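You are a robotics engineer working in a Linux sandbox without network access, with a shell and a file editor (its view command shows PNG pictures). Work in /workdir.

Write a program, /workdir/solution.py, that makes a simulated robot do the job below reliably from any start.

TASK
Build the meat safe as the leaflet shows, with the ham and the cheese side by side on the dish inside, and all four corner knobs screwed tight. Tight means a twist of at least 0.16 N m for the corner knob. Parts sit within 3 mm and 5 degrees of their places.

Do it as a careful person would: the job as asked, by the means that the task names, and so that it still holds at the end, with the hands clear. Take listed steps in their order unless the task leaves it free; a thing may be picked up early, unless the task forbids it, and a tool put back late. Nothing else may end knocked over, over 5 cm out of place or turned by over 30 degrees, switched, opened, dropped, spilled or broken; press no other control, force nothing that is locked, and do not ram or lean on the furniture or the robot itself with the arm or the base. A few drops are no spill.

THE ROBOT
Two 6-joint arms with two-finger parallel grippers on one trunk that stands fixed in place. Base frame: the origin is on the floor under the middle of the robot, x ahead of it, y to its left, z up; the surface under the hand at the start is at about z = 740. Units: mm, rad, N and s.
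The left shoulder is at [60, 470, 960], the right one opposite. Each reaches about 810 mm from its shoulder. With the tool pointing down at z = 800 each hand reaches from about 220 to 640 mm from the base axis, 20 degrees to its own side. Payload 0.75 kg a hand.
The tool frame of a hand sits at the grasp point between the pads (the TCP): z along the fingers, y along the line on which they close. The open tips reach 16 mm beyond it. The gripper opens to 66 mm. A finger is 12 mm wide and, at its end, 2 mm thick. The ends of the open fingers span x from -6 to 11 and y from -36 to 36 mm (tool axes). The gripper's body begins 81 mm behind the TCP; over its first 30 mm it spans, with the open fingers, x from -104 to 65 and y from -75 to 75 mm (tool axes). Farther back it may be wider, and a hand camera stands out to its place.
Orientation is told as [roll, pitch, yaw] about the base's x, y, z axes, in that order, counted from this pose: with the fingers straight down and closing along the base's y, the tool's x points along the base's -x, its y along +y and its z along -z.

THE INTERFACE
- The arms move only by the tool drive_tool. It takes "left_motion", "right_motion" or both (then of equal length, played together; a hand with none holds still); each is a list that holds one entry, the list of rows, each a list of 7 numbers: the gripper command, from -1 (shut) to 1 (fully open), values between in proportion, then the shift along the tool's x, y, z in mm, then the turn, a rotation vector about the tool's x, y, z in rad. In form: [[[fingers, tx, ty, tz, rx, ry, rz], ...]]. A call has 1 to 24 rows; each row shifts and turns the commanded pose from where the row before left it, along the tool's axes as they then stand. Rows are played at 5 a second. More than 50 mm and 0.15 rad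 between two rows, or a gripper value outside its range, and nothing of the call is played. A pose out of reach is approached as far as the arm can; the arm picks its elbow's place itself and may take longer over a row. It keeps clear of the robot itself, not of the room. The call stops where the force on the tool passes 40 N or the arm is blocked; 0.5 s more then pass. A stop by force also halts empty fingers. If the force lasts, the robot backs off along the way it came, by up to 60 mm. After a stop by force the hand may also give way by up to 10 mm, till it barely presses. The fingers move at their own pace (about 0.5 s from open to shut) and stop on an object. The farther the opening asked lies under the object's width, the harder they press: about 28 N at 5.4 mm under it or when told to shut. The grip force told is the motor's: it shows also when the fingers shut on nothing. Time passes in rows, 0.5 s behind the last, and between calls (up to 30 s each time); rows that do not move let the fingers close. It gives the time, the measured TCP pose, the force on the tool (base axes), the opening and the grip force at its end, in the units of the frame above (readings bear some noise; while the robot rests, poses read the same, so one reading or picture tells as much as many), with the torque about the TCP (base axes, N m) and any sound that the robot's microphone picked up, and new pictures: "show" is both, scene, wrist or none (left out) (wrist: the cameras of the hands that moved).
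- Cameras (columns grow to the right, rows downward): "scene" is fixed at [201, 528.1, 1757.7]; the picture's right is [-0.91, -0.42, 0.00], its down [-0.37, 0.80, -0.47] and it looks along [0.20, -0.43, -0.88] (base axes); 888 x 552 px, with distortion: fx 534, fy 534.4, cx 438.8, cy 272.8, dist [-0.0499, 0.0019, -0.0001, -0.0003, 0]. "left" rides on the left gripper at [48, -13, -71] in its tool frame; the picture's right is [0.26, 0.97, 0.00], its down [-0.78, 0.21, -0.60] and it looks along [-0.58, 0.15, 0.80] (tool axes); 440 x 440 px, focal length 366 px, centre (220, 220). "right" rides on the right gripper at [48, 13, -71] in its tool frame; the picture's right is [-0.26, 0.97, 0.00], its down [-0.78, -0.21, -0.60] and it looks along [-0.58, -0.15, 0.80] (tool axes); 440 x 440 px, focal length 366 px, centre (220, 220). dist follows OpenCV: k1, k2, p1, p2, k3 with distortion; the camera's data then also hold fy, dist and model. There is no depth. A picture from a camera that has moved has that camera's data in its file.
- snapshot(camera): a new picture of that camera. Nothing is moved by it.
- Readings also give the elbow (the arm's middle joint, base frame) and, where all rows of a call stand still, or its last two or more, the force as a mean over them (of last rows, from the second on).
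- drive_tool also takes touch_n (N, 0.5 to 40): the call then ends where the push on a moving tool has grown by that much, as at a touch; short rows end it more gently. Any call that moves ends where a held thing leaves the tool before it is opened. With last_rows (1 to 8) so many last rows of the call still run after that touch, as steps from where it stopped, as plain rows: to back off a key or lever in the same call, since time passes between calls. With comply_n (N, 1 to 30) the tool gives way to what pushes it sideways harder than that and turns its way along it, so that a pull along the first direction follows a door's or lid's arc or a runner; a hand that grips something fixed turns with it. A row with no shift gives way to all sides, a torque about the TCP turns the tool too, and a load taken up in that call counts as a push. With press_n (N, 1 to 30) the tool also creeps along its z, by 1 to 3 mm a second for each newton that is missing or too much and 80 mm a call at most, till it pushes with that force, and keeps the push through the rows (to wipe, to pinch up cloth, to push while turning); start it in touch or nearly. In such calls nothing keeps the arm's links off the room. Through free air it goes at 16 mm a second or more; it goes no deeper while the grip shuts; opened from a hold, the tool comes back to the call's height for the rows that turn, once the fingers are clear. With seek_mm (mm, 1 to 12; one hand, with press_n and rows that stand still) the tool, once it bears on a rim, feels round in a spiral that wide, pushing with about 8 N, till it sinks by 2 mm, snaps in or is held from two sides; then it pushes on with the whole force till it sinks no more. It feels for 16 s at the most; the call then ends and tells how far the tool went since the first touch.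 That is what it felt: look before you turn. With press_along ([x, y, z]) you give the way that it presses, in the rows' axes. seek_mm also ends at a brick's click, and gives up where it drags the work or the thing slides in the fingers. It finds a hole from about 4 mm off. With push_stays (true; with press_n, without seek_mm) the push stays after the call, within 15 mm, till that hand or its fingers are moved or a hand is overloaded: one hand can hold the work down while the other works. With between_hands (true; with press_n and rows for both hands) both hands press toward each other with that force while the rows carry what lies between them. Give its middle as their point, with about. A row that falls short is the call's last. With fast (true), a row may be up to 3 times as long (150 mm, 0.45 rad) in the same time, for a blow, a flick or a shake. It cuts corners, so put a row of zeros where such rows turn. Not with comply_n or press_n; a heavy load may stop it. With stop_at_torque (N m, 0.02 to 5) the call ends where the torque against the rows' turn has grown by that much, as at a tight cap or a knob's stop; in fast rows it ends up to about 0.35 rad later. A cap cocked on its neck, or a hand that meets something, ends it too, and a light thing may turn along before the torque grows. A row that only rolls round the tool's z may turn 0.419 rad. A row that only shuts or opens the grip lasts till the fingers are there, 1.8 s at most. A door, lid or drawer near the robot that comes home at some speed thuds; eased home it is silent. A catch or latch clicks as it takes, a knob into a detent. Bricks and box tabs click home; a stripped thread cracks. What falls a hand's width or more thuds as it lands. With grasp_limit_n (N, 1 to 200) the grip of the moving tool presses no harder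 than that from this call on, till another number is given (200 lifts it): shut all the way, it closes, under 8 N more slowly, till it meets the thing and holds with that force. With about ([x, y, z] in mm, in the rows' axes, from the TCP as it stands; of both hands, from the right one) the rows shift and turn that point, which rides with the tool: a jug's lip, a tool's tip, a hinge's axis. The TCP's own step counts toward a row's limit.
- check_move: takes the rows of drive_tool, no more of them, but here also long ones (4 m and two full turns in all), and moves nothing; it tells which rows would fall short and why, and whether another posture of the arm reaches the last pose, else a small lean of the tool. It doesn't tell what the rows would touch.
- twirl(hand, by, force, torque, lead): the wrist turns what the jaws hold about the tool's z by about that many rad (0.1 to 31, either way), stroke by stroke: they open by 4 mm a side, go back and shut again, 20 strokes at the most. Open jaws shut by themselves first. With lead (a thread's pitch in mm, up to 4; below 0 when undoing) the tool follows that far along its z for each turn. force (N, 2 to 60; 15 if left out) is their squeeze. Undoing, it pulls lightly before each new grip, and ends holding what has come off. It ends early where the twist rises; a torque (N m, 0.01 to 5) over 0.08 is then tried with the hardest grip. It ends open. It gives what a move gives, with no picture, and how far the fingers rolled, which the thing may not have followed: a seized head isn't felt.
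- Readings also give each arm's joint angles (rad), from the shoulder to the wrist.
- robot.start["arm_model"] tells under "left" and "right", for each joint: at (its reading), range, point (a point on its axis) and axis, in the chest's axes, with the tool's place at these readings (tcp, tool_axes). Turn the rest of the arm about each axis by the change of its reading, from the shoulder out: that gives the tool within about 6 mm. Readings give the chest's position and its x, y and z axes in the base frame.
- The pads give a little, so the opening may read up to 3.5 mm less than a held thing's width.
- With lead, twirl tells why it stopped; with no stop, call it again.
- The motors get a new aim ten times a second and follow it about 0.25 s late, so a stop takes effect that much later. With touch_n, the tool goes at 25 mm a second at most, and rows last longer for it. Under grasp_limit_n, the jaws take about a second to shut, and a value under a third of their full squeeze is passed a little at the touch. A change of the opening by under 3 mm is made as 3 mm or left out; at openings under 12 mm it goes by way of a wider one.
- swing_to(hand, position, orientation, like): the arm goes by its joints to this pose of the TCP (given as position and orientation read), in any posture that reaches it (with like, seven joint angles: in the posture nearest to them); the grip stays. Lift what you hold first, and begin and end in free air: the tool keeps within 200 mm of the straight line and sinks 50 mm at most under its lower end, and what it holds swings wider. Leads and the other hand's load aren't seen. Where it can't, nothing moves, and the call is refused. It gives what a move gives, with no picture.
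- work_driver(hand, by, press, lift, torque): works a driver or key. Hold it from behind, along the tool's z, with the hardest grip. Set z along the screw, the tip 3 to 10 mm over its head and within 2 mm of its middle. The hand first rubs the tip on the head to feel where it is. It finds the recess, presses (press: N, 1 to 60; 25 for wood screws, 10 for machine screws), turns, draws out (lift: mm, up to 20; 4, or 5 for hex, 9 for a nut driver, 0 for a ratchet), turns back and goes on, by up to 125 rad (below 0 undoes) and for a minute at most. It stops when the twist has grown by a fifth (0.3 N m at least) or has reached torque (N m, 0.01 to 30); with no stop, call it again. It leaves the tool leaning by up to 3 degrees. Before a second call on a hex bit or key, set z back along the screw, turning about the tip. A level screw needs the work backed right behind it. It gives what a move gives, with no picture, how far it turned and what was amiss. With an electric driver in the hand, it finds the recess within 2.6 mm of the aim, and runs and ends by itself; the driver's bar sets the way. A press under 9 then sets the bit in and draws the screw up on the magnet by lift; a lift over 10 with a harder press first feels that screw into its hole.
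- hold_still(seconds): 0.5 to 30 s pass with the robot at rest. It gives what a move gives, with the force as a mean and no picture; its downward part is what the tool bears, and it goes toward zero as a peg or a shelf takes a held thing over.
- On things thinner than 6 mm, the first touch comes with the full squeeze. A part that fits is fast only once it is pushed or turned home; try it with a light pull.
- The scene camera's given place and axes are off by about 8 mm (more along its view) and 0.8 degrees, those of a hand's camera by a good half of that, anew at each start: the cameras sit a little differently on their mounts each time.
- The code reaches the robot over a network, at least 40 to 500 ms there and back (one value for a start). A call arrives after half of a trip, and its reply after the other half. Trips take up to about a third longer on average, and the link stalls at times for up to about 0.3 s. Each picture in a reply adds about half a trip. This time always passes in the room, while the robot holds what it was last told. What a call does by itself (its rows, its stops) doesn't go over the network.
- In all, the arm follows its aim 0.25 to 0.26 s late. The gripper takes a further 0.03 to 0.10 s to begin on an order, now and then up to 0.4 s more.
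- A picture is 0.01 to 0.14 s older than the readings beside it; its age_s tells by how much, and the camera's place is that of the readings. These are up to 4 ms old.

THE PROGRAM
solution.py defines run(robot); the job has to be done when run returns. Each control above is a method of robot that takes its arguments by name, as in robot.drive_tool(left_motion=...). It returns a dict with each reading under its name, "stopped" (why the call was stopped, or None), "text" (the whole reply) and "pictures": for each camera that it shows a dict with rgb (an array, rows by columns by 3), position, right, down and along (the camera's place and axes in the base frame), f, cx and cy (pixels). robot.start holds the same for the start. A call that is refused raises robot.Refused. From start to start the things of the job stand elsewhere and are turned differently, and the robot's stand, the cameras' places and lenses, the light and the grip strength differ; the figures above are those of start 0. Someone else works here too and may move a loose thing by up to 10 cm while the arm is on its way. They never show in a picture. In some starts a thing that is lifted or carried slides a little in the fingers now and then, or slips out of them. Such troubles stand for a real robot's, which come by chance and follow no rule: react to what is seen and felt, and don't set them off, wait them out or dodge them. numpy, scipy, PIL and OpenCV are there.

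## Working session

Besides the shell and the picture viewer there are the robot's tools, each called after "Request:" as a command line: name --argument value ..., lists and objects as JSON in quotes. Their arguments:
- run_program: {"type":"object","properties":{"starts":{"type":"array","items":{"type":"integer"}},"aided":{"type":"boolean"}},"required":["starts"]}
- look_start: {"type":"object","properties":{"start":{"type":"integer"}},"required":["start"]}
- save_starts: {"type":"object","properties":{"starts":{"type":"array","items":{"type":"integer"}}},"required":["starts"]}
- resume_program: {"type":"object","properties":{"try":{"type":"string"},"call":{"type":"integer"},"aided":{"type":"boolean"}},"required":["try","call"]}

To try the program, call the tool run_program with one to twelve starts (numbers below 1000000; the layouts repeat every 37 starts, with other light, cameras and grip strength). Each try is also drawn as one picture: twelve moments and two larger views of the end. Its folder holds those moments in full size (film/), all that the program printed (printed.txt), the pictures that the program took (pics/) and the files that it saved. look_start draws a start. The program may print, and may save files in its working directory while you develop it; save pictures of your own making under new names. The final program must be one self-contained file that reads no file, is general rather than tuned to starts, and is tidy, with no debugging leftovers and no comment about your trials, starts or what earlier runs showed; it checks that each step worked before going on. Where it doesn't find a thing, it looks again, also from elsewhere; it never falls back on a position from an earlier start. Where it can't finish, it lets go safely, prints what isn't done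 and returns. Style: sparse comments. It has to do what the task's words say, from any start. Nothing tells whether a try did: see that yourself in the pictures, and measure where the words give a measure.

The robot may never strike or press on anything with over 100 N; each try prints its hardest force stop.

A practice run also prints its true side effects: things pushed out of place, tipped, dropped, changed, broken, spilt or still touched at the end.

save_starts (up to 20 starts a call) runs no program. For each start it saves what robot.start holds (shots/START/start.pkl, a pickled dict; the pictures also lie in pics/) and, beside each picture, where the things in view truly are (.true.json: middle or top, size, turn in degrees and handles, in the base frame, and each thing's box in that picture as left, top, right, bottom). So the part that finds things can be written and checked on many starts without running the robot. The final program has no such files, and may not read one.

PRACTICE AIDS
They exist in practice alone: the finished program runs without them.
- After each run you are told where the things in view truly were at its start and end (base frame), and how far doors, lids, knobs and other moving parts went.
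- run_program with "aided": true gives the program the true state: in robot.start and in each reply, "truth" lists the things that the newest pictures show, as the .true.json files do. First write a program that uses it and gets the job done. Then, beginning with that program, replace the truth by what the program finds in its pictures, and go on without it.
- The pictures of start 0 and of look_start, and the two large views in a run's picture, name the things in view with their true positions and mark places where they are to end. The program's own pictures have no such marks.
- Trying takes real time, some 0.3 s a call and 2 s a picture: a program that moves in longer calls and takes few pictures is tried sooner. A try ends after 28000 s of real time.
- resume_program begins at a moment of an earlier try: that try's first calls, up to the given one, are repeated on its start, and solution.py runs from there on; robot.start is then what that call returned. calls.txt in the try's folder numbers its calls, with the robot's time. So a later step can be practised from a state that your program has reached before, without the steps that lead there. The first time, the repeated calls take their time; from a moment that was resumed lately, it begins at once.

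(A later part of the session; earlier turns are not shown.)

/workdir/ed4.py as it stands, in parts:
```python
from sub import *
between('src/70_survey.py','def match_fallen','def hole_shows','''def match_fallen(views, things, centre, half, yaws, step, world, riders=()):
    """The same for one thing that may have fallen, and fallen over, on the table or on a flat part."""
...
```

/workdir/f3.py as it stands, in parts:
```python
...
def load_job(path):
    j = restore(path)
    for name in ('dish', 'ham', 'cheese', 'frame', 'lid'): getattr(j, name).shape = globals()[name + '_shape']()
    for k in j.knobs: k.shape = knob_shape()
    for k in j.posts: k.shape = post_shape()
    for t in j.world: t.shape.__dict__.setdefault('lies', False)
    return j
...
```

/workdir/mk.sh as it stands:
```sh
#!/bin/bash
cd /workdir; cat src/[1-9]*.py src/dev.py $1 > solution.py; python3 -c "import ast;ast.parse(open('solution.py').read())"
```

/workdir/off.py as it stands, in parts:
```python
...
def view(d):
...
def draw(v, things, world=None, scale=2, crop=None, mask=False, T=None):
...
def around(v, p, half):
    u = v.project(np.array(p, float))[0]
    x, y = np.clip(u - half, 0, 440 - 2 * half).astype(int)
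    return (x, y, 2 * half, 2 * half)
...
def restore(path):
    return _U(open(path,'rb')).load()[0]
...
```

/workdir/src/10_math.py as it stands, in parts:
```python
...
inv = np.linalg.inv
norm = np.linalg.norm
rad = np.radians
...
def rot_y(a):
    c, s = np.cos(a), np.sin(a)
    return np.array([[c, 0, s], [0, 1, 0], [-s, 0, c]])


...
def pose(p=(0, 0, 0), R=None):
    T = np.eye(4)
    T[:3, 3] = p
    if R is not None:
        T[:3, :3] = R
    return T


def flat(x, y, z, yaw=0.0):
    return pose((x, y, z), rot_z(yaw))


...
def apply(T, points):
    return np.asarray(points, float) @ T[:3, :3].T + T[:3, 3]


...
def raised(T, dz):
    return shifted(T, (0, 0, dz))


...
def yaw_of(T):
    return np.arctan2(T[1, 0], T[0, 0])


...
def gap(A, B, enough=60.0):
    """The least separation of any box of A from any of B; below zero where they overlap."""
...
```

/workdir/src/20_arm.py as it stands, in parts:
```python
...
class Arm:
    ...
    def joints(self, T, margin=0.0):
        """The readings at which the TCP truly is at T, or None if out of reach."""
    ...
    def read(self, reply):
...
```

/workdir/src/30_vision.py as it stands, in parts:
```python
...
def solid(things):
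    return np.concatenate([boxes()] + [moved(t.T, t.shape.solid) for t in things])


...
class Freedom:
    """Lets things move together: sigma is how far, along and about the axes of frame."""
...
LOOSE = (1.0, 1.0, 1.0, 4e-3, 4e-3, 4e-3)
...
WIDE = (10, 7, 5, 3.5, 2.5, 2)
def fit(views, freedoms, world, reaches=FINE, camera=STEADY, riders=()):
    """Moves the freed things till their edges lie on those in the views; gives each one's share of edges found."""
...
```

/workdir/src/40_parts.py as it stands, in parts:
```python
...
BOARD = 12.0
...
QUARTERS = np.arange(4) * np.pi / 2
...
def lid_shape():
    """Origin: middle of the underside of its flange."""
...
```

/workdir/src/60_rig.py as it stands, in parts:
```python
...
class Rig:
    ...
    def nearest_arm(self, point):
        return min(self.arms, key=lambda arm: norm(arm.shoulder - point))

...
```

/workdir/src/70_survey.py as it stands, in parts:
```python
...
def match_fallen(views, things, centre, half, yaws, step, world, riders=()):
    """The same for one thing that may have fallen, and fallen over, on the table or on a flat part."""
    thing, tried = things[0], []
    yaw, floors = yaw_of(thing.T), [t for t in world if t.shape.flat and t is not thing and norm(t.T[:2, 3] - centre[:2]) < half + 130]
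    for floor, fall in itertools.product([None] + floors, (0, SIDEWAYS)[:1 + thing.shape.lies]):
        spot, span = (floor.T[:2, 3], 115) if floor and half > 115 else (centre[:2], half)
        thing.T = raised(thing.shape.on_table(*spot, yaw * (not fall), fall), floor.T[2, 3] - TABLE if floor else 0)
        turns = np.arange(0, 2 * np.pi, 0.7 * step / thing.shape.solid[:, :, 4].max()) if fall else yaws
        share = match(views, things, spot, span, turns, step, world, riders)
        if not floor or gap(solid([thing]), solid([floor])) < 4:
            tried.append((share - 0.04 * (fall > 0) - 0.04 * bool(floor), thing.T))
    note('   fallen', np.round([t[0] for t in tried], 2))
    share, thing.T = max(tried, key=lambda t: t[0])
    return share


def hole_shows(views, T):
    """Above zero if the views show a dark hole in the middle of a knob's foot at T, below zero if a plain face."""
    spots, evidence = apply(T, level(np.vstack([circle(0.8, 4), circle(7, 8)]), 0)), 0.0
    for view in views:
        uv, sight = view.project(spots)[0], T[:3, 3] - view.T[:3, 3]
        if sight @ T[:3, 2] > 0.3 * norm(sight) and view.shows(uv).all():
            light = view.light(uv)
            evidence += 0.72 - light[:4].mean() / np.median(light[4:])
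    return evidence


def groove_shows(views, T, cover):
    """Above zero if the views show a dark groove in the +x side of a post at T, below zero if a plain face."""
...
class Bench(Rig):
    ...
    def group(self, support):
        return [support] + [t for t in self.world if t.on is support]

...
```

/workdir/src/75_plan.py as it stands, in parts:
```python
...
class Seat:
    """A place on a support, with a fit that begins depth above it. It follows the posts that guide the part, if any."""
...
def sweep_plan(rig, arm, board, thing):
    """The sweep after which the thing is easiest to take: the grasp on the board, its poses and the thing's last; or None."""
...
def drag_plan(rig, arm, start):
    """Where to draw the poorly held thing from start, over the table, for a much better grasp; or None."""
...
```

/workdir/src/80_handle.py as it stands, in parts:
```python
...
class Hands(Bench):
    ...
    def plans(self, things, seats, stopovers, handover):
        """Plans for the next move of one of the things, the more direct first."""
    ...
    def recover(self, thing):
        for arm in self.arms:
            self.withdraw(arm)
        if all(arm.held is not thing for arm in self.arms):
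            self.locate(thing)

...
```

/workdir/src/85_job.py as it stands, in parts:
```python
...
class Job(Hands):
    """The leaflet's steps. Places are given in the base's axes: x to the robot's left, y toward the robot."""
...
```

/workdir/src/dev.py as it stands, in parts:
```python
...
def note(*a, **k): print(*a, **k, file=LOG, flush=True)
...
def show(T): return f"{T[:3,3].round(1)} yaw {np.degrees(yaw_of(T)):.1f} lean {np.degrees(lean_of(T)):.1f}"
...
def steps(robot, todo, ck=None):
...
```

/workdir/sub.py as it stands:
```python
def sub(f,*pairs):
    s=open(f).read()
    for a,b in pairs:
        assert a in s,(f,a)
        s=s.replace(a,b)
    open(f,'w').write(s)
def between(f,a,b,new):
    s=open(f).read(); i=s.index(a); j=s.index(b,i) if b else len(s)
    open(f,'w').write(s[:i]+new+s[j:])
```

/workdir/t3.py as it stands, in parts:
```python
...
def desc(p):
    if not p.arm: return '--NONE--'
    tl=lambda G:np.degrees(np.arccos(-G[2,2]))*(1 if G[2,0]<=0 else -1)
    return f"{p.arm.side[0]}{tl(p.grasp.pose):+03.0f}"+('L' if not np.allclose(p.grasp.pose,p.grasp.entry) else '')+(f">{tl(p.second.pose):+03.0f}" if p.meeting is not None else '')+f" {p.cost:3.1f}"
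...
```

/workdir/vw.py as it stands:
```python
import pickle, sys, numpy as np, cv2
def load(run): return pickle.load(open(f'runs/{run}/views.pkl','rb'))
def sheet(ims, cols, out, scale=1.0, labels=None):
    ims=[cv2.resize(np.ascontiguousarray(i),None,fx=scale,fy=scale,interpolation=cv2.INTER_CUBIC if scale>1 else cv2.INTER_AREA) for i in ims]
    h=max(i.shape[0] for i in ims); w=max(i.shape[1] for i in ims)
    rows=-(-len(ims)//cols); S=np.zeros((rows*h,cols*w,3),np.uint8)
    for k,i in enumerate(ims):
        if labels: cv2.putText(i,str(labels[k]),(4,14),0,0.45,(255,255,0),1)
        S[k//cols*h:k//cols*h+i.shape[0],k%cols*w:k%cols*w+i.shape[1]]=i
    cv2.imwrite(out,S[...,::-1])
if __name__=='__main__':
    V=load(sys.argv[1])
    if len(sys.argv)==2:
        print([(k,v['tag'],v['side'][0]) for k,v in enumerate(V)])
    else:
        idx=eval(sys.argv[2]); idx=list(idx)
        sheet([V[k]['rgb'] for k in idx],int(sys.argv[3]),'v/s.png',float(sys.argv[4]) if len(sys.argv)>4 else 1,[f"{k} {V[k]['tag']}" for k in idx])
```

```bash
cd /workdir && grep -h -A1 "SWEEP IN" runs/04[789]_start*/log.txt | grep "SWEEP IN" | cut -c1-220; grep -l "SWEEP IN" runs/04[789]_start*/log.txt; cat > h5.py <<'E'
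from f3 import *
for r in sys.argv[1:]:
    j=load_job(f'runs/{r}/ck_set_dish.pkl'); j.span=(-700,700); ham=j.ham
    if norm((j.cheese.T - ham.T)[:2, 3]) < 250: j.cheese.T=j.frame.T@flat(0,0,-BOARD); 
    spots = lambda x, *turns: [Seat(j.base, flat(x, 0, 0, a + turn)) for a in QUARTERS[::2] for turn in turns]
    seats=spots(35,0); out=[show(ham.T)]
    for k in range(5):
        p=next((p for p in j.plans([ham],seats,spots(-35, 0) + spots(-15, 0, 0.5, -0.5, 1, -1, np.pi / 2),False) if p.arm),None)
        if not p:
            t0=time.time(); s=sweep_plan(j,j.nearest_arm(ham.T[:3,3]),j.frame,ham)
            if not s: out.append('NO SWEEP'); break
            ham.T=s[2]; out.append(f'sweep {show(ham.T)} ({time.time()-t0:.0f}s)'); continue
        g=p.grasp; out.append(f'{p.arm.side[0]} c{p.cost:.1f} g{g.cost:.1f} d{g.doubt:.3f}')
        if not g.doubt: break
        a=p.arm; a.q=a.joints(ham.T@g.entry); a.held=ham; ham.grip=inv(g.pose)
        t0=time.time(); end=drag_plan(j,a,ham.T); a.held=None
        if end is None: out.append('LIFT'+' STRONG!!!'*(g.cost>8)); break
        d=inv(ham.T)@end; out.append(f'drag {norm(d[:2,3]):.0f} {yaw_of(d):.2f} ({time.time()-t0:.0f}s)'); ham.T=end
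    print(r,' | '.join(out),flush=True)
E
timeout 500 python3 h5.py 047_start202 048_start216
```

```text
SWEEP IN [-56.3 -71.3   7. ] tilt 0.8 [545.   70.8 800.6] yaw 17.0 lean 18.9 [607.9   4.6 800.6] yaw -8.2 lean 18.9 [ 676.7 -133.7  740. ] yaw -8.2 lean 0.0
SWEEP IN [28.15 71.3   7.  ] tilt 0.8 [587.7  20.1 800.5] yaw -173.5 lean 18.9 [ 622.7 -104.4  800.5] yaw 169.3 lean 18.9 [ 685.6 -245.5  739.9] yaw -10.7 lean 0.0
runs/047_start202/log.txt
runs/048_start216/log.txt
047_start202 [669.1 -34.6 740. ] yaw 14.7 lean 0.0 | sweep [ 676.7 -133.7  740. ] yaw -8.2 lean 0.0 (3s) | r c9.9 g5.8 d0.069 | drag 85 0.00 (0s) | r c4.4 g0.7 d0.000
048_start216 [ 690.6 -106.   739.9] yaw 5.4 lean 0.0 | sweep [ 685.6 -245.5  739.9] yaw -10.7 lean 0.0 (2s) | r c6.2 g1.5 d0.041 | drag 85 -0.00 (0s) | r c4.5 g0.7 d0.000
```

```bash
cd /workdir && python3 - <<'E'
from sub import sub
sub('src/70_survey.py',
('''    note('   fallen', np.round([t[0] for t in tried], 2))
    share, thing.T = max(tried, key=lambda t: t[0])
    return share
''','''    note('   fallen', np.round([t[0] for t in tried], 2))
    share, thing.T = max(tried, key=lambda t: t[0])
    if share < 0.7:
        share, thing.T = max([(share, thing.T), *propped(views, thing, world)], key=lambda t: t[0])
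    return share


def propped(views, thing, world):
    """Shares and poses of the thing tilted about where it is, with one side on a neighbour."""
    start, middle, others = thing.T, solid([thing])[:, :, 3].mean(0), [t for t in world if t is not thing]
    for yaw, tilt in itertools.product(QUARTERS, (0.25, 0.55)):
        frame = flat(*middle, yaw_of(start) + yaw)
        thing.T = raised(frame @ pose(R=rot_y(tilt)) @ inv(frame) @ start, 25 * tilt)
        share = fit(views, [Freedom([thing], (8, 8, 8, 0.2, 0.2, 0.2), frame)], others, WIDE, LOOSE)[0]
        if abs(gap(solid([thing]), solid(others))) < 8:
            yield share - 0.08, thing.T
'''))
E
cat > h6.py <<'E'
from f3 import *
r='049_start235'; D=load(r); j=load_job(f'runs/{r}/ck_set_dish.pkl'); j.span=(-700,700); ham=j.ham
for ks in ([59,60],[59,60,61],[60,61,62,63],[64,65]):
    ham.T=flat(417,49,740,-1.45); t0=time.time()
    s=match_fallen([view(D[k]) for k in ks],[ham],np.array([417.,49]),130,rad(np.arange(-60,61,6)),6,j.world)
    print(ks,round(s,2),show(ham.T),apply(ham.T,(0,0,19)),round(time.time()-t0,1),gap(solid([ham]),solid([j.base])))
sheet([draw(view(D[k]),[ham],j.world,1.5) for k in (59,60,61,65)],4,'v/s.png',0.58)
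spots = lambda x, *turns: [Seat(j.base, flat(x, 0, 0, a + turn)) for a in QUARTERS[::2] for turn in turns]
p=next((p for p in j.plans([ham],spots(35,0),spots(-35, 0) + spots(-15, 0, 0.5, -0.5, 1, -1, np.pi / 2),False) if p.arm),None)
print(desc(p),p.grasp.cost,p.grasp.doubt)
E
timeout 500 python3 h6.py
```

```text
   fallen [0.49 0.34]
[59, 60] 0.73 [480.6  43.1 758.4] yaw -99.4 lean 34.0 [491.18  42.12 774.18] 2.2 4.62185650951751
   fallen [0.46 0.28]
[59, 60, 61] 0.71 [481.8  42.5 754.3] yaw -98.8 lean 32.0 [491.82  41.28 770.41] 3.6 0.5248497637895255
   fallen [0.38 0.25]
[60, 61, 62, 63] 0.73 [481.8  42.1 753.4] yaw -99.7 lean 31.1 [491.53  40.68 769.7 ] 4.7 -1.003274339619324
   fallen [0.46 0.34]
[64, 65] 0.73 [482.7  41.6 753.7] yaw -99.6 lean 29.3 [491.9   40.07 770.26] 2.5 -1.4208607845357974
l+40 2.8 0.9799999999999999 0.0
```

```bash
cd /workdir && sed -n 160,170p runs/049_start235/calls.txt | cut -c1-200; cat exp20.py; cat > exp21.py <<'E'

def lose_ham(self):
    self.span = (-700, 700)
    self.ham.T = flat(417, 49, 740, -1.45)
    self.recover(self.ham)
Job.lose_ham = lose_ham
def run(robot):
    steps(robot, [('lose_ham',), ('set_ham',), ('set_cheese',)], '/workdir/runs/049_start235/ck_set_dish.pkl')
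E
./mk.sh exp21.py
```

```text
160 438.1 s drive_tool
161 438.3 s snapshot
162 444.3 s drive_tool
163 445.8 s drive_tool
164 451.0 s drive_tool
165 452.2 s hold_still
166 453.4 s hold_still
167 454.4 s swing_to
168 459.9 s drive_tool
169 462.0 s drive_tool
170 466.8 s drive_tool

def free_spot(self, arm, thing):
    others = solid(t for t in self.world if t is not thing)
    best = None
    for x in range(330, 620, 20):
        for y in range(-520, 560, 20):
            p = np.array([x, y, 760.])
            if not 330 < norm((p - arm.shoulder)[:2]) < 500 or x < self.base.T[0, 3] + 10 or y < self.base.T[1, 3] - 540 or y > self.base.T[1, 3] + 480: continue
            g = gap(boxes(slab(5, 5, 745, 790, x, y)), np.concatenate([others, self.keep_out]), 200)
            if best is None or g > best[0]: best = g, p
    note('SPOT', best)
    return best[1]
def drop(self, thing, height, tip):
    home = Seat(thing.on, inv(thing.on.T) @ thing.T if thing.on else thing.T.copy(), TENON * bool(thing.on))
    arm = self.nearest_arm(thing.T[:3, 3])
    p = free_spot(self, arm, thing)
    plan = choose(self, [thing], [home])
    arm = plan.arm
    self.pick(arm, thing, plan.grasp)
    if not arm.held: self.pick(arm, thing, choose(self, [thing], [home]).grasp)
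    T = hand((p[0], p[1], TABLE + height), arm.heading(p), tip)
    self.go(arm, T)
    arm.jaws(66, rest=6)
    arm.held = None
    thing.T = thing.shape.on_table(*thing.T[:2, 3], yaw_of(thing.T))
    arm.move(behind(arm.tool(), 40), step=10)
    self.recover(thing)
    seats = [Seat(home.support, home.place @ flat(0, 0, 0, a), home.depth) for a in QUARTERS]
    self.install([thing], seats)
def flip(self):
    knob = min(self.knobs, key=lambda k: abs(norm((k.T[:3, 3] - self.right.shoulder)[:2]) - 430))
    home = [Seat(None, knob.T @ flat(0, 0, 0, a)) for a in ALL_ROUND]
    self.install([knob], self.clearings(knob, lying=True))
    note('LYING', show(knob.T))
    self.install([knob], [Seat(None, knob.shape.on_table(*s.place[:2, 3], yaw_of(s.place), np.pi)) for s in self.clearings(knob)])
    note('FLIPPED', show(knob.T))
    knob.T = knob.shape.on_table(*knob.T[:2, 3])
    self.locate(knob)
    self.install([knob], home)
def trial(self, name):
    note('=====', name)
    try:
        if name == 'flip': flip(self)
        if name == 'knob': drop(self, min(self.knobs, key=lambda k: -k.T[0, 3]), 90, self.rng.uniform(0.3, 0.9))
        if name == 'cheese': drop(self, self.cheese, 70, 1.1)
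        if name == 'post': drop(self, self.posts[0], 160, 0.3)
        print(name, 'ok')
    except Failed as e:
        print(name, 'FAILED', e); note('FAILED', e); traceback.print_exc(file=LOG); self.clear()
Job.trial = trial
def run(robot):
    k = int(robot.start['left_position'][0] * 10) % 2
    steps(robot, [('survey',)] + ([('trial', 'flip'), ('trial', 'cheese')] if k else [('trial', 'knob'), ('trial', 'post')]))
```

Request:
resume_program --try "049_start235" --call 164

```text
start 235: the program ran to its end; ended at 645 s after 92 calls; force stops 0; side effects: none; picture: runs/050_start235/film.png
truly, at the start (base frame, mm): safe base middle [362.0, 60.0, 754.0], turned -89.0 degrees; larder dish middle [530.0, 72.0, 749.0], turned -99.0 degrees; piece of ham middle [532.0, -121.0, 759.0], turned -71.0 degrees; small cheese middle [649.0, -197.0, 758.0], turned -100.0 degrees; corner post middle [356.0, 244.0, 829.0], turned -98.0 degrees; corner post middle [415.0, 236.0, 829.0], turned 172.0 degrees; corner post middle [475.0, 228.0, 829.0], turned -98.0 degrees; corner post middle [534.0, 220.0, 829.0], turned -8.0 degrees; long mesh panel middle [476.0, 460.0, 810.0], turned 6.0 degrees; short mesh panel middle [481.0, 412.0, 810.0], turned 6.0 degrees; long mesh panel middle [487.0, 365.0, 810.0], turned 6.0 degrees; short mesh panel middle [492.0, 317.0, 810.0], turned 6.0 degrees; top frame middle [384.0, -273.0, 746.0], turned -176.0 degrees; mesh lid middle [688.0, -341.0, 759.0], turned 6.0 degrees; corner knob middle [420.0, -447.0, 750.0], turned 17.0 degrees; corner knob middle [367.0, -555.0, 750.0], turned -150.0 degrees
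truly, at the end (base frame, mm): safe base middle [362.0, 60.0, 754.0], turned -89.0 degrees; larder dish middle [361.0, 60.0, 774.0], turned -89.0 degrees; piece of ham middle [362.0, 95.0, 788.0], turned 90.0 degrees; small cheese middle [363.0, 26.0, 787.0], turned -7.0 degrees; corner post middle [356.0, 244.0, 829.0], turned -98.0 degrees; corner post middle [415.0, 236.0, 829.0], turned 172.0 degrees; corner post middle [475.0, 228.0, 829.0], turned -98.0 degrees; corner post middle [534.0, 220.0, 829.0], turned -8.0 degrees; long mesh panel middle [476.0, 460.0, 810.0], turned 6.0 degrees; short mesh panel middle [481.0, 412.0, 810.0], turned 6.0 degrees; long mesh panel middle [487.0, 365.0, 810.0], turned 6.0 degrees; short mesh panel middle [492.0, 317.0, 810.0], turned 6.0 degrees; top frame middle [384.0, -273.0, 746.0], turned -176.0 degrees; mesh lid middle [688.0, -341.0, 759.0], turned 6.0 degrees; corner knob middle [420.0, -447.0, 750.0], turned 17.0 degrees; corner knob middle [367.0, -555.0, 750.0], turned -150.0 degrees
DONE calls 239
```

```bash
cd /workdir && cat src/20_arm.py; cat > h7.py <<'E'
import glob,re,collections
for f in sorted(glob.glob('runs/04[789]_start*/log.txt')):
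    L=open(f).read().split('\n'); cur=None
    for k,l in enumerate(L):
        if l.startswith('PLAN'): cur=l.split()[1]
        m=re.search(r'-2:([+-][\d.]+)\(([\d.]+)\) (\[[^\]]*\])$',l)
        if m and cur in('panel','post','top','lid','knob'):
            h=float(m.group(1))-2
            nxt=[x for x in L[k+1:k+4] if 'sits?' in x][:1]
            if h>2.8 or (nxt and float(nxt[0].split()[4])>2.4): print(f[5:17],cur,round(h,1),m.group(2),m.group(3),nxt)
E
python3 h7.py
```

```text
# ---------------------------------------------------------------- arms

UPPER = np.array([59.55, 0.0, 300.0])
FOREARM = 300.0
TOOL = 199.8
OPEN = 66.0
LOW = np.array([-3.0, -1.7, 0.52, -2.9, 0.22, -2.99])
HIGH = np.array([3.0, 1.21, 3.0, 2.9, 2.14, 2.99])
SOFTNESS = np.array([0, 18, 33, 42, 40, 0]) * 1e-6
FINGER = boxes(((-7.5, 0, 16), (8.5, 4.5, 9)), ((-10.5, 0, 9), (10.5, 9, -3)), ((-15, 0, -3), (15, 15, -20)),
               ((-20, 0, -20), (20, 23, -40)), ((-25, 0, -40), (25, 31, -62)))
GRIPPER = boxes(((-22, -75, -60), (22, 75, -105)), ((35, -33, -62), (66, 33, -97)), ((-105, -25, -86), (-45, 25, -142)),
                ((-60, -34, -81), (50, 34, -135)), ((-34, -34, -135), (34, 34, -225)))
LIMB = boxes(((-32, -32, -20), (32, 32, FOREARM + 20)))


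def fingers(opening):
    one = moved(pose((0, opening / 2, 0)), FINGER)
    return np.concatenate([one, moved(pose(R=np.diag([1.0, -1.0, 1.0])), one)])


class Arm:
    """One arm: its calibrated kinematics, and motion that allows for sag and joint friction."""

    def __init__(self, rig, side):
        self.rig, self.side = rig, side
        model = rig.robot.start["arm_model"][side]
        self.shoulder = np.add(model["point"][1], (0, 0, round(rig.robot.start["chest position"][2])))
        self.sign = np.sign(model["axis"][0][2])
        self.read(rig.robot.start)
        picture = rig.robot.start["pictures"][side]
        self.nominal_mount = inv(self.forward(self.q)) @ camera_pose(picture)
        self.calibrate(np.zeros(17))
        self.bias = np.array([0, -8, 0, 0, 1, 0]) * 1e-3
        self.band = np.array([5, 11, 8.5, 3, 3, 5]) * 1e-3
        self.cmd = self.q + self.sag(self.q)
        self.synced = False
        self.opening = OPEN
        self.held = None
        self.reserved = boxes()

    def calibrate(self, v):
        """v: joint offsets (6), camera mount error (6), shift (3) and tilt (2) of the arm's foot."""
        self.errors = v
        self.mount = self.nominal_mount @ twist(v[6:12])
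        self.root = pose(self.shoulder) @ twist(np.r_[v[12:17], 0]) @ pose(-self.shoulder)
        self.unroot = inv(self.root)

    def links(self, q):
        A = rot_z(self.sign * q[0]) @ rot_y(q[1])
        B = A @ rot_y(q[2])
        R = B @ rot_z(self.sign * q[3]) @ rot_y(q[4]) @ rot_z(self.sign * q[5])
        elbow = self.shoulder + A @ UPPER
        wrist = elbow + B[:, 2] * FOREARM
        return pose(elbow, B), pose(wrist + R[:, 2] * TOOL, R)

    def forward(self, q):
        return self.links(q)[1]

    def body(self, q=None, opening=None, load=None):
        """Boxes round forearm, gripper and fingers, and round a load given in the tool's axes."""
        forearm, T = (self.root @ link for link in self.links((self.q if q is None else q) + self.errors[:6]))
        parts = [GRIPPER, fingers(self.width if opening is None else opening)] + ([] if load is None else [load])
        return np.concatenate([moved(forearm, LIMB), moved(T, np.concatenate(parts))])

    def inverse(self, T):
        w = T[:3, 3] - TOOL * T[:3, 2] - self.shoulder
        upper, kink = norm(UPPER), np.arctan2(UPPER[0], UPPER[2])
        c = (w @ w - upper ** 2 - FOREARM ** 2) / (2 * upper * FOREARM)
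        if abs(c) >= 1:
            return None
        bend, waist = np.arccos(c), np.arctan2(w[1], w[0])
        lift = np.arctan2(norm(w[:2]), w[2]) - np.arctan2(FOREARM * np.sin(bend), upper + FOREARM * c)
        M = (rot_z(waist) @ rot_y(lift + bend)).T @ T[:3, :3]
        return np.array([self.sign * waist, lift - kink, bend + kink, self.sign * np.arctan2(M[1, 2], M[0, 2]),
                         np.arccos(np.clip(M[2, 2], -1, 1)), self.sign * np.arctan2(M[2, 1], -M[2, 0])])

    def tool(self, q=None):
        """Where the TCP truly is at the readings q."""
        return self.root @ self.forward((self.q if q is None else q) + self.errors[:6])

    def heading(self, point):
        return np.arctan2(*(point - self.shoulder)[1::-1])

    def joints(self, T, margin=0.0):
        """The readings at which the TCP truly is at T, or None if out of reach."""
        q = self.inverse(self.unroot @ T)
        if q is None:
            return None
        q = q - self.errors[:6]
        room = margin * np.array([0, 0.2, 1, 1, 1, 0.7])
        return q if np.all(q > LOW + room) and np.all(q < HIGH - room) else None

    def read(self, reply):
        side = self.side
        q = np.array(reply[side + "_joint angles"])[[0, 1, 3, 4, 5, 6]]
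        told = pose(reply[side + "_position"], Rotation.from_euler("xyz", reply[side + "_orientation"]).as_matrix() @ DOWN)
        here = self.forward(q)
        weight = np.array([14, 14, 14, 2500, 2500, 2500])
        J = np.array([untwist(inv(here) @ self.forward(q + 1e-5 * e)) / 1e-5 * weight for e in np.eye(6)]).T
        self.q = q + np.linalg.solve(J.T @ J + 2500 ** 2 * np.eye(6), J.T @ (untwist(inv(here) @ told) * weight))
        self.width = reply[side + "_grip_width"]
        self.force = np.array(reply[side + "_wrist_force"])
        self.twist = reply[side + "_moment"][2]

    def jacobian(self, q):
        return np.array([self.forward(q + 1e-4 * e)[:3, 3] for e in np.eye(6)] - self.forward(q)[:3, 3]).T / 1e-4

    def sag(self, q):
        """How far the command has to lie beyond q to bear the arm's weight."""
        return self.bias + self.jacobian(q)[2] * SOFTNESS

    def lose_sync(self):
        self.cmd, self.synced = self.q + self.sag(self.q), False

    def sync(self):
        """In free air, makes the commanded pose known again."""
        if not self.synced:
            with suppress(Again):
                self.swing(self.q)

    def swing(self, q):
        cmd = q + self.sag(q)
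        T = self.forward(cmd)
        angles = Rotation.from_matrix(T[:3, :3] @ DOWN).as_euler("xyz")
        self.rig.call("swing_to", hand=self.side, position=T[:3, 3].tolist(), orientation=angles.tolist(),
                      like=np.insert(cmd, 2, 0).tolist())
        self.cmd, self.synced = cmd, True

    def drive(self, steps, **options):
        rows = [[2 * self.opening / OPEN - 1, *map(float, step)] for step in steps]
        for k in range(0, len(rows), 24):
            reply = self.rig.call("drive_tool", **{self.side + "_motion": [rows[k:k + 24]]}, **options)
            if reply["stopped"]:
                self.lose_sync()
                raise Again(f"{self.side} arm stopped: {reply['stopped']}")

    def play(self, cmds, rest=0):
        """Drives through the commanded joint angles cmds, one row each."""
        steps, T = [], self.forward(self.cmd)
        for cmd in cmds:
            goal = self.forward(cmd)
            step = untwist(inv(T) @ goal)
            parts = int(max(norm(step[:3]) / 49, norm(step[3:]) / 0.148)) + 1
            way = [blend(T, goal, k / parts) for k in range(parts + 1)]
            steps += [untwist(inv(a) @ b) for a, b in zip(way, way[1:])]
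            T, self.cmd = goal, cmd
        self.drive(steps + [[0] * 6] * rest)

    def roll(self, turn, rest=0):
        """Turns the tool about its own z, by the last joint alone."""
        count = int(abs(turn) / 0.41) + 1
        self.cmd = self.cmd + (0, 0, 0, 0, 0, self.sign * turn)
        self.drive([[0, 0, 0, 0, 0, turn / count]] * count + [[0] * 6] * rest)

    def line(self, q, goal, step):
        """Joint angles along the straight way from q to the pose goal; None if the way leaves the arm's reach."""
        start = self.tool(q)
        gap = untwist(inv(start) @ goal)
        count = int(max(norm(gap[:3]) / step, norm(gap[3:]) / min(0.13, step / 150))) + 1
        way = [self.joints(blend(start, goal, k / count), -0.04) for k in range(1, count + 1)]
        if any(w is None for w in way) or np.abs(np.diff([q] + way, axis=0)).max() > 0.4:
            return None
        return way

    def follow(self, way, rest=0, free=True):
        """Goes through the joint angles of way, leading each joint by its friction, which it learns in free air."""
        cmds, last = [], self.q
        lead = np.clip(self.cmd - self.q - self.sag(self.q), -self.band, self.band)
        for q in way:
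            lead = np.clip(lead + 4 * (q - last), -self.band, self.band)
            cmds.append(q + self.sag(q) + lead)
            last = q
        self.play(cmds, rest)
        if free and self.synced and last[2] > LOW[2] + 0.08 and norm(self.tool()[:3, 3] - self.tool(last)[:3, 3]) < 14:
            whole = np.clip(last - self.q, -0.02, 0.02) * (np.abs(lead) > 0.95 * self.band)
            miss = np.clip(whole, -0.007, 0.007)
            self.bias = self.bias + 0.2 * miss + 0.4 * (whole - miss)
            self.band = np.clip(self.band + 0.06 * miss * np.sign(lead), 0.001, 0.03)

    def move(self, *goals, step=25.0, rest=0, free=True):
        """Straight moves, step mm a row."""
        way = [self.q]
        for goal in goals:
            part = self.line(way[-1], goal, step)
            if part is None:
                raise Again(f"the {self.side} arm cannot reach {goal[:3, 3].round()}")
            way += part
        self.follow(way[1:], rest, free)

    def jaws(self, opening, force=200, rest=2):
        self.opening = float(np.clip(opening, 0, OPEN))
        self.drive([[0] * 6] * rest, grasp_limit_n=force)


def camera_pose(picture):
    u, _, vt = np.linalg.svd(np.array([picture["right"], picture["down"], picture["along"]], float).T)
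    return pose(picture["position"], u @ vt)
047_start200 knob 3.4 4.2 [ 4.4 -1.3  6.7] []
047_start200 lid 3.2 1.4 [0.1 0.7 2.6] []
047_start204 lid 2.2 1.3 [-2.8 -4.6  4.7] ['   sits? across 0.7 up 5.4 turn 2.5']
047_start205 panel -0.3 0.7 [ 1.3 -1.   4.2] ['   sits? across 0.8 up 2.6 turn 1.0']
047_start207 knob 3.4 0.8 [-0.2  2.8 13.3] []
047_start207 lid 0.3 2.4 [3.5 7.9 1.6] ['   sits? across 3.5 up 3.0 turn 2.3']
047_start208 lid 2.3 0.6 [-1.4 -0.2  9.6] ['   sits? across 1.7 up 5.3 turn 2.7']
048_start217 lid 3.6 2.0 [-2.8 -2.8  8.1] []
048_start218 lid 3.0 1.0 [ 1.8 -2.6 10. ] []
048_start219 knob 1.6 2.6 [-0.3  0.1 10.3] ['   sits? across 2.0 up 3.6 turn 0.8']
048_start220 lid 3.9 0.9 [-0.5 -3.   3.9] []
048_start221 panel -0.5 1.1 [ 0.2 -0.2  3.7] ['   sits? across 2.3 up 2.8 turn 1.6']
049_start224 lid 1.9 0.8 [0.1 0.3 6.9] ['   sits? across 1.6 up 5.0 turn 2.4']
049_start224 lid 3.3 2.2 [-2.5 -3.   6.7] []
049_start224 lid 2.8 2.3 [-0.7  1.6 11.3] ['   sits? across 5.4 up 6.5 turn 3.1']
049_start224 lid 2.8 1.1 [-0.9 -2.5  4.3] ['   sits? across 2.2 up 8.2 turn 3.6']
049_start224 lid 1.5 2.2 [1.6 0.  2.3] ['   sits? across 2.1 up 5.2 turn 2.0']
049_start224 lid 2.4 2.4 [ 0.6 -0.9  6.2] ['   sits? across 3.7 up 6.1 turn 2.6']
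049_start230 panel 0.4 1.5 [-0.3  0.6  3.4] ['   sits? across 1.2 up 3.6 turn 0.8']
049_start231 panel 3.4 2.8 [ 0.  -1.2  5.7] []
049_start231 panel 3.3 2.2 [-2.2 -2.2  6.6] []
049_start231 panel 0.0 1.0 [-0.4  0.3  4.2] ['   sits? across 2.1 up 3.0 turn 1.3']
```

```bash
cd /workdir && awk '/PLAN lid/{f=1} f' runs/049_start224/log.txt | cut -c1-200
```

```text
PLAN lid right 4.5 tilt 34 [ 0.   0.  28.5]   to [ 645.6 -285.3  746. ] yaw 45.0 lean 0.0 call 1277
   refind lid [295] share 1.00 of 57 moved [ 0.77 -1.71 -0.76  0.   -0.    0.01]
   refind lid [295, 296] share 0.91 of 53 moved [-0.06  0.08 -0.16 -0.   -0.    0.1 ]
   refind lid [295, 296, 297] share 0.84 of 31 moved [-0.02 -0.08 -0.12 -0.   -0.    0.02]
   shut 21.8 miss [ 0.2  -0.63 -0.11  0.18  0.1   0.08]
   study lid [298] share 0.96 of 24 moved [-0.01 -0.03  0.5  -0.03 -1.35  0.43]
   study lid [299, 300, 301] share 0.91 of 239 moved [ 0.77 -0.26 -1.4  -0.35  0.52 -0.14]
   try 0 9:-0.7(2.7) 6:+1.2(1.6) 5:+1.9(1.5) 4:-0.9(1.4) 4:-1.0(1.7) 4:-0.1(0.8) 0:-0.4(0.6) [0.9 0.6 0.5]
   study lid [302, 303] share 0.95 of 108 moved [0.05 0.08 0.35 0.16 0.   0.08]
   sits? across 0.4 up 0.5 turn 0.4
   study lid [304, 305] share 1.00 of 156 moved [-0.84 -0.6  -0.37 -0.46  0.   -0.45]
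   sits? across 0.8 up -0.2 turn 0.3
PLAN lid right 0.3 tilt 20 [ 0.   0.  28.5]   to [0. 0. 0.] yaw 180.0 lean 0.0 call 1316
   refind lid [306] share 1.00 of 72 moved [-0.15 -0.08 -0.31 -0.    0.   -0.21]
   refind lid [306, 307] share 1.00 of 51 moved [ 0.03  0.07 -0.33  0.   -0.    0.09]
   refind lid [306, 307, 308] share 1.00 of 37 moved [ 0.05 -0.08 -0.17  0.   -0.    0.03]
   shut 21.8 miss [-2.17  0.77 -0.27 -0.15 -0.56  0.21]
   study lid [309] share 1.00 of 19 moved [-0.75  0.05 -0.18 -0.1  -0.42  0.11]
   study lid [310, 311, 312] share 0.69 of 251 moved [-0.81 -0.48 -0.73 -0.25  0.12 -0.51] top frame 178/205 [ 0.66 -0.42 -0.02]
   try 0 15:-0.6(0.5) 12:+1.8(0.5) 11:+1.6(0.7) 2:+2.1(0.7) 2:+3.0(0.7) [1.1 2.  2.7]
   study lid [313, 314] share 0.64 of 138 moved [0.92 0.98 0.27 0.37 1.94 0.53] top frame 99/113 [-0.1   0.03 -0.03]
   try 1 15:-1.3(2.1) 12:+0.9(0.9) 11:+0.8(0.7) 2:+2.0(1.4) 2:+1.5(0.8) -2:+3.7(0.7) -2:+3.9(0.8) [0.1 0.3 6.9]
   study lid [315, 316] share 0.54 of 133 moved [-2.08  0.13  1.02 -0.23 -0.38  0.45] top frame 105/116 [-1.83  0.61 -0.04]
   study lid [315, 316] share 0.75 of 131 moved [ 1.85  0.02 -0.79 -0.76 -1.94 -0.44] top frame 101/111 [0.88 0.06 0.05]
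   sits? across 1.6 up 5.0 turn 2.4
   study lid [317, 318] share 0.73 of 141 moved [ 0.8  -0.97 -1.6  -0.92  1.07 -0.5 ] top frame 96/110 [ 0.57 -0.88 -0.07]
   try 2 15:+1.8(1.0) 12:-1.1(0.7) 11:-2.2(1.3) 10:+0.3(1.1) 10:+0.2(1.6) 10:-3.2(1.3) 10:-0.1(1.2) 2:+3.4(1.5) 2:+1.8(1.8) -2:+4.7(2.2) -2:+5.3(2.2) [-2.5 -3.   6.7]
   study lid [319, 320] share 0.68 of 139 moved [ 1.06  0.54 -0.2  -0.45 -1.46  1.04] top frame 99/113 [-0.04 -0.07  0.01]
   try 3 15:-0.4(0.8) 12:+2.8(0.9) 11:+0.9(1.2) 10:+1.4(0.2) 2:+1.0(2.0) -2:+4.3(2.1) -2:+4.8(2.3) [-0.7  1.6 11.3]
   study lid [321, 322] share 0.47 of 133 moved [-1.28  1.02  0.39 -0.11 -0.37  0.51] top frame 91/115 [-1.55  0.81 -0.06]
   study lid [321, 322] share 0.74 of 130 moved [ 3.24 -0.99 -0.96 -0.94 -1.98 -1.03] top frame 95/103 [1.2  0.04 0.09]
   sits? across 5.4 up 6.5 turn 3.1
   study lid [323, 324, 325] share 0.63 of 269 moved [-0.69 -2.1  -0.11 -1.01  0.3  -1.14] top frame 187/225 [ 0.58 -0.6   0.05]
   try 4 15:-3.3(1.0) 15:-2.3(0.8) 12:-0.1(2.3) 11:-1.8(0.8) 2:+2.9(1.8) 2:+3.4(1.1) [ 0.2 -1.5  1. ]
   study lid [326, 327] share 0.66 of 139 moved [-0.05 -1.15  0.45  0.16  0.7   0.88] top frame 92/111 [ 0.29 -0.22 -0.17]
   try 5 15:-0.7(0.4) 12:-0.2(0.6) 11:-1.2(0.7) 2:+0.4(0.7) -2:+4.2(1.0) -2:+4.8(1.1) [-0.9 -2.5  4.3]
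   study lid [328, 329] share 0.40 of 149 moved [ 0. -0.  0. -0. -0.  0.] top frame 80/98 [-0.  0.  0.]
   study lid [328, 329] share 0.67 of 136 moved [-2.1   0.4   0.23  2.9   2.54 -1.34] top frame 80/99 [-0.34  0.8   0.24]
   sits? across 2.2 up 8.2 turn 3.6
   study lid [330, 331] share 0.73 of 148 moved [-0.55  0.99  0.22  1.14 -0.18 -0.57] top frame 83/111 [ 0.28 -0.34 -0.1 ]
   try 6 15:+0.4(0.6) 12:+3.3(1.6) 11:-0.7(1.8) 10:-0.5(1.3) 10:-2.0(1.0) 2:+1.7(1.4) 2:+0.5(2.4) -2:+3.5(2.2) [1.6 0.  2.3]
   study lid [332, 333] share 0.51 of 148 moved [-2.01 -1.45  0.47 -0.11  0.05 -0.32] top frame 81/97 [-0.96 -0.31  0.02]
   study lid [332, 333] share 0.64 of 137 moved [-1.95  0.47  0.48  1.75  1.75 -0.43] top frame 84/96 [0.62 0.76 0.16]
   sits? across 2.1 up 5.2 turn 2.0
   study lid [334, 335] share 0.73 of 150 moved [-0.93  1.2   0.45  1.31 -0.41 -0.63] top frame 83/114 [ 0.35 -0.42 -0.21]
   try 7 15:+0.3(0.3) 12:+4.0(2.1) 11:-0.3(1.4) 10:-1.1(1.0) 10:-0.9(2.0) 10:-1.1(1.4) 10:-1.6(2.1) 10:-1.4(1.9) 10:+0.9(0.7) 2:+1.1(2.1) -2:+3.9(2.3) -2:+4.4(2.4) [ 0.6 -0.9  6.2]
   study lid [336, 337] share 0.41 of 147 moved [ 0.2  -0.9   0.41 -0.15  0.21  0.95] top frame 83/96 [-0.32 -0.03  0.05]
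   study lid [336, 337] share 0.63 of 134 moved [-1.84  0.01 -0.28  1.93  2.23 -0.61] top frame 84/100 [-0.23  0.71  0.16]
   sits? across 3.7 up 6.1 turn 2.6
   study lid [338, 339, 340] share 0.63 of 247 moved [-0.96  2.24 -1.46  0.99  0.11 -0.38] top frame 182/189 [ 0.5  -0.37 -0.13]
   try 8 15:+0.6(0.1) 12:-0.3(0.7) 11:-0.3(0.5) 2:+1.5(0.5) 2:+1.8(0.9) -2:+2.3(1.1) -2:+2.3(0.5) [-3.8 -5.5  0.8]
   study lid [341, 342] share 0.97 of 80 moved [-0.01 -0.21 -0.72  0.04 -0.11 -0.85] top frame 78/93 [-0.44  0.51  0.18]
   study lid [341, 342] share 0.98 of 81 moved [ 0.35 -0.83 -1.71  0.04 -0.25 -0.72] top frame 90/94 [-0.65  0.12 -0.07]
   sits? across 1.2 up -0.6 turn 1.0
   study lid [343, 344] share 0.88 of 153 moved [-0.33  0.66 -1.    0.41 -0.09 -0.75] top frame 127/134 [ 0.18 -0.24 -0.07]
   study lid [343, 344] share 0.91 of 153 moved [ 0.43  0.2  -0.65  0.5  -0.04  0.22] top frame 126/135 [ 0.29 -0.48 -0.05]
   sits? across 0.2 up -0.7 turn 0.8
CHECKPOINT set_lid call 1467 cpu 314
```

```bash
cd /workdir && cat > h8.py <<'E'
from off import *
r=sys.argv[1]; D=load(r); j=restore(f'runs/{r}/ck_survey.pkl'); j.lid.shape=lid_shape(); out=[]
for k in eval(sys.argv[2]):
    for t,(n,_,T) in zip(j.world,D[k]['things']): t.T=T
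    v=view(D[k]); print(k,[round(float(x),2) for x in fit([v],[Freedom([j.lid],(2,2,2,.02,.02,.02))],j.world,WIDE)], np.arcsin(((v.T[:3,3]-j.lid.T[:3,3])/norm(v.T[:3,3]-j.lid.T[:3,3]))[2]).round(2))
    out.append(draw(v,[j.lid,j.frame],j.world,2.6,around(v,j.lid.T[:3,3],140)))
sheet(out,2,'v/s.png',1)
E
python3 h8.py 049_start224 "[313,323,324,341]"
```

```text
313 [0.6] 0.28
323 [0.77] 0.31
324 [0.64] 0.24
341 [0.98] 0.62
```

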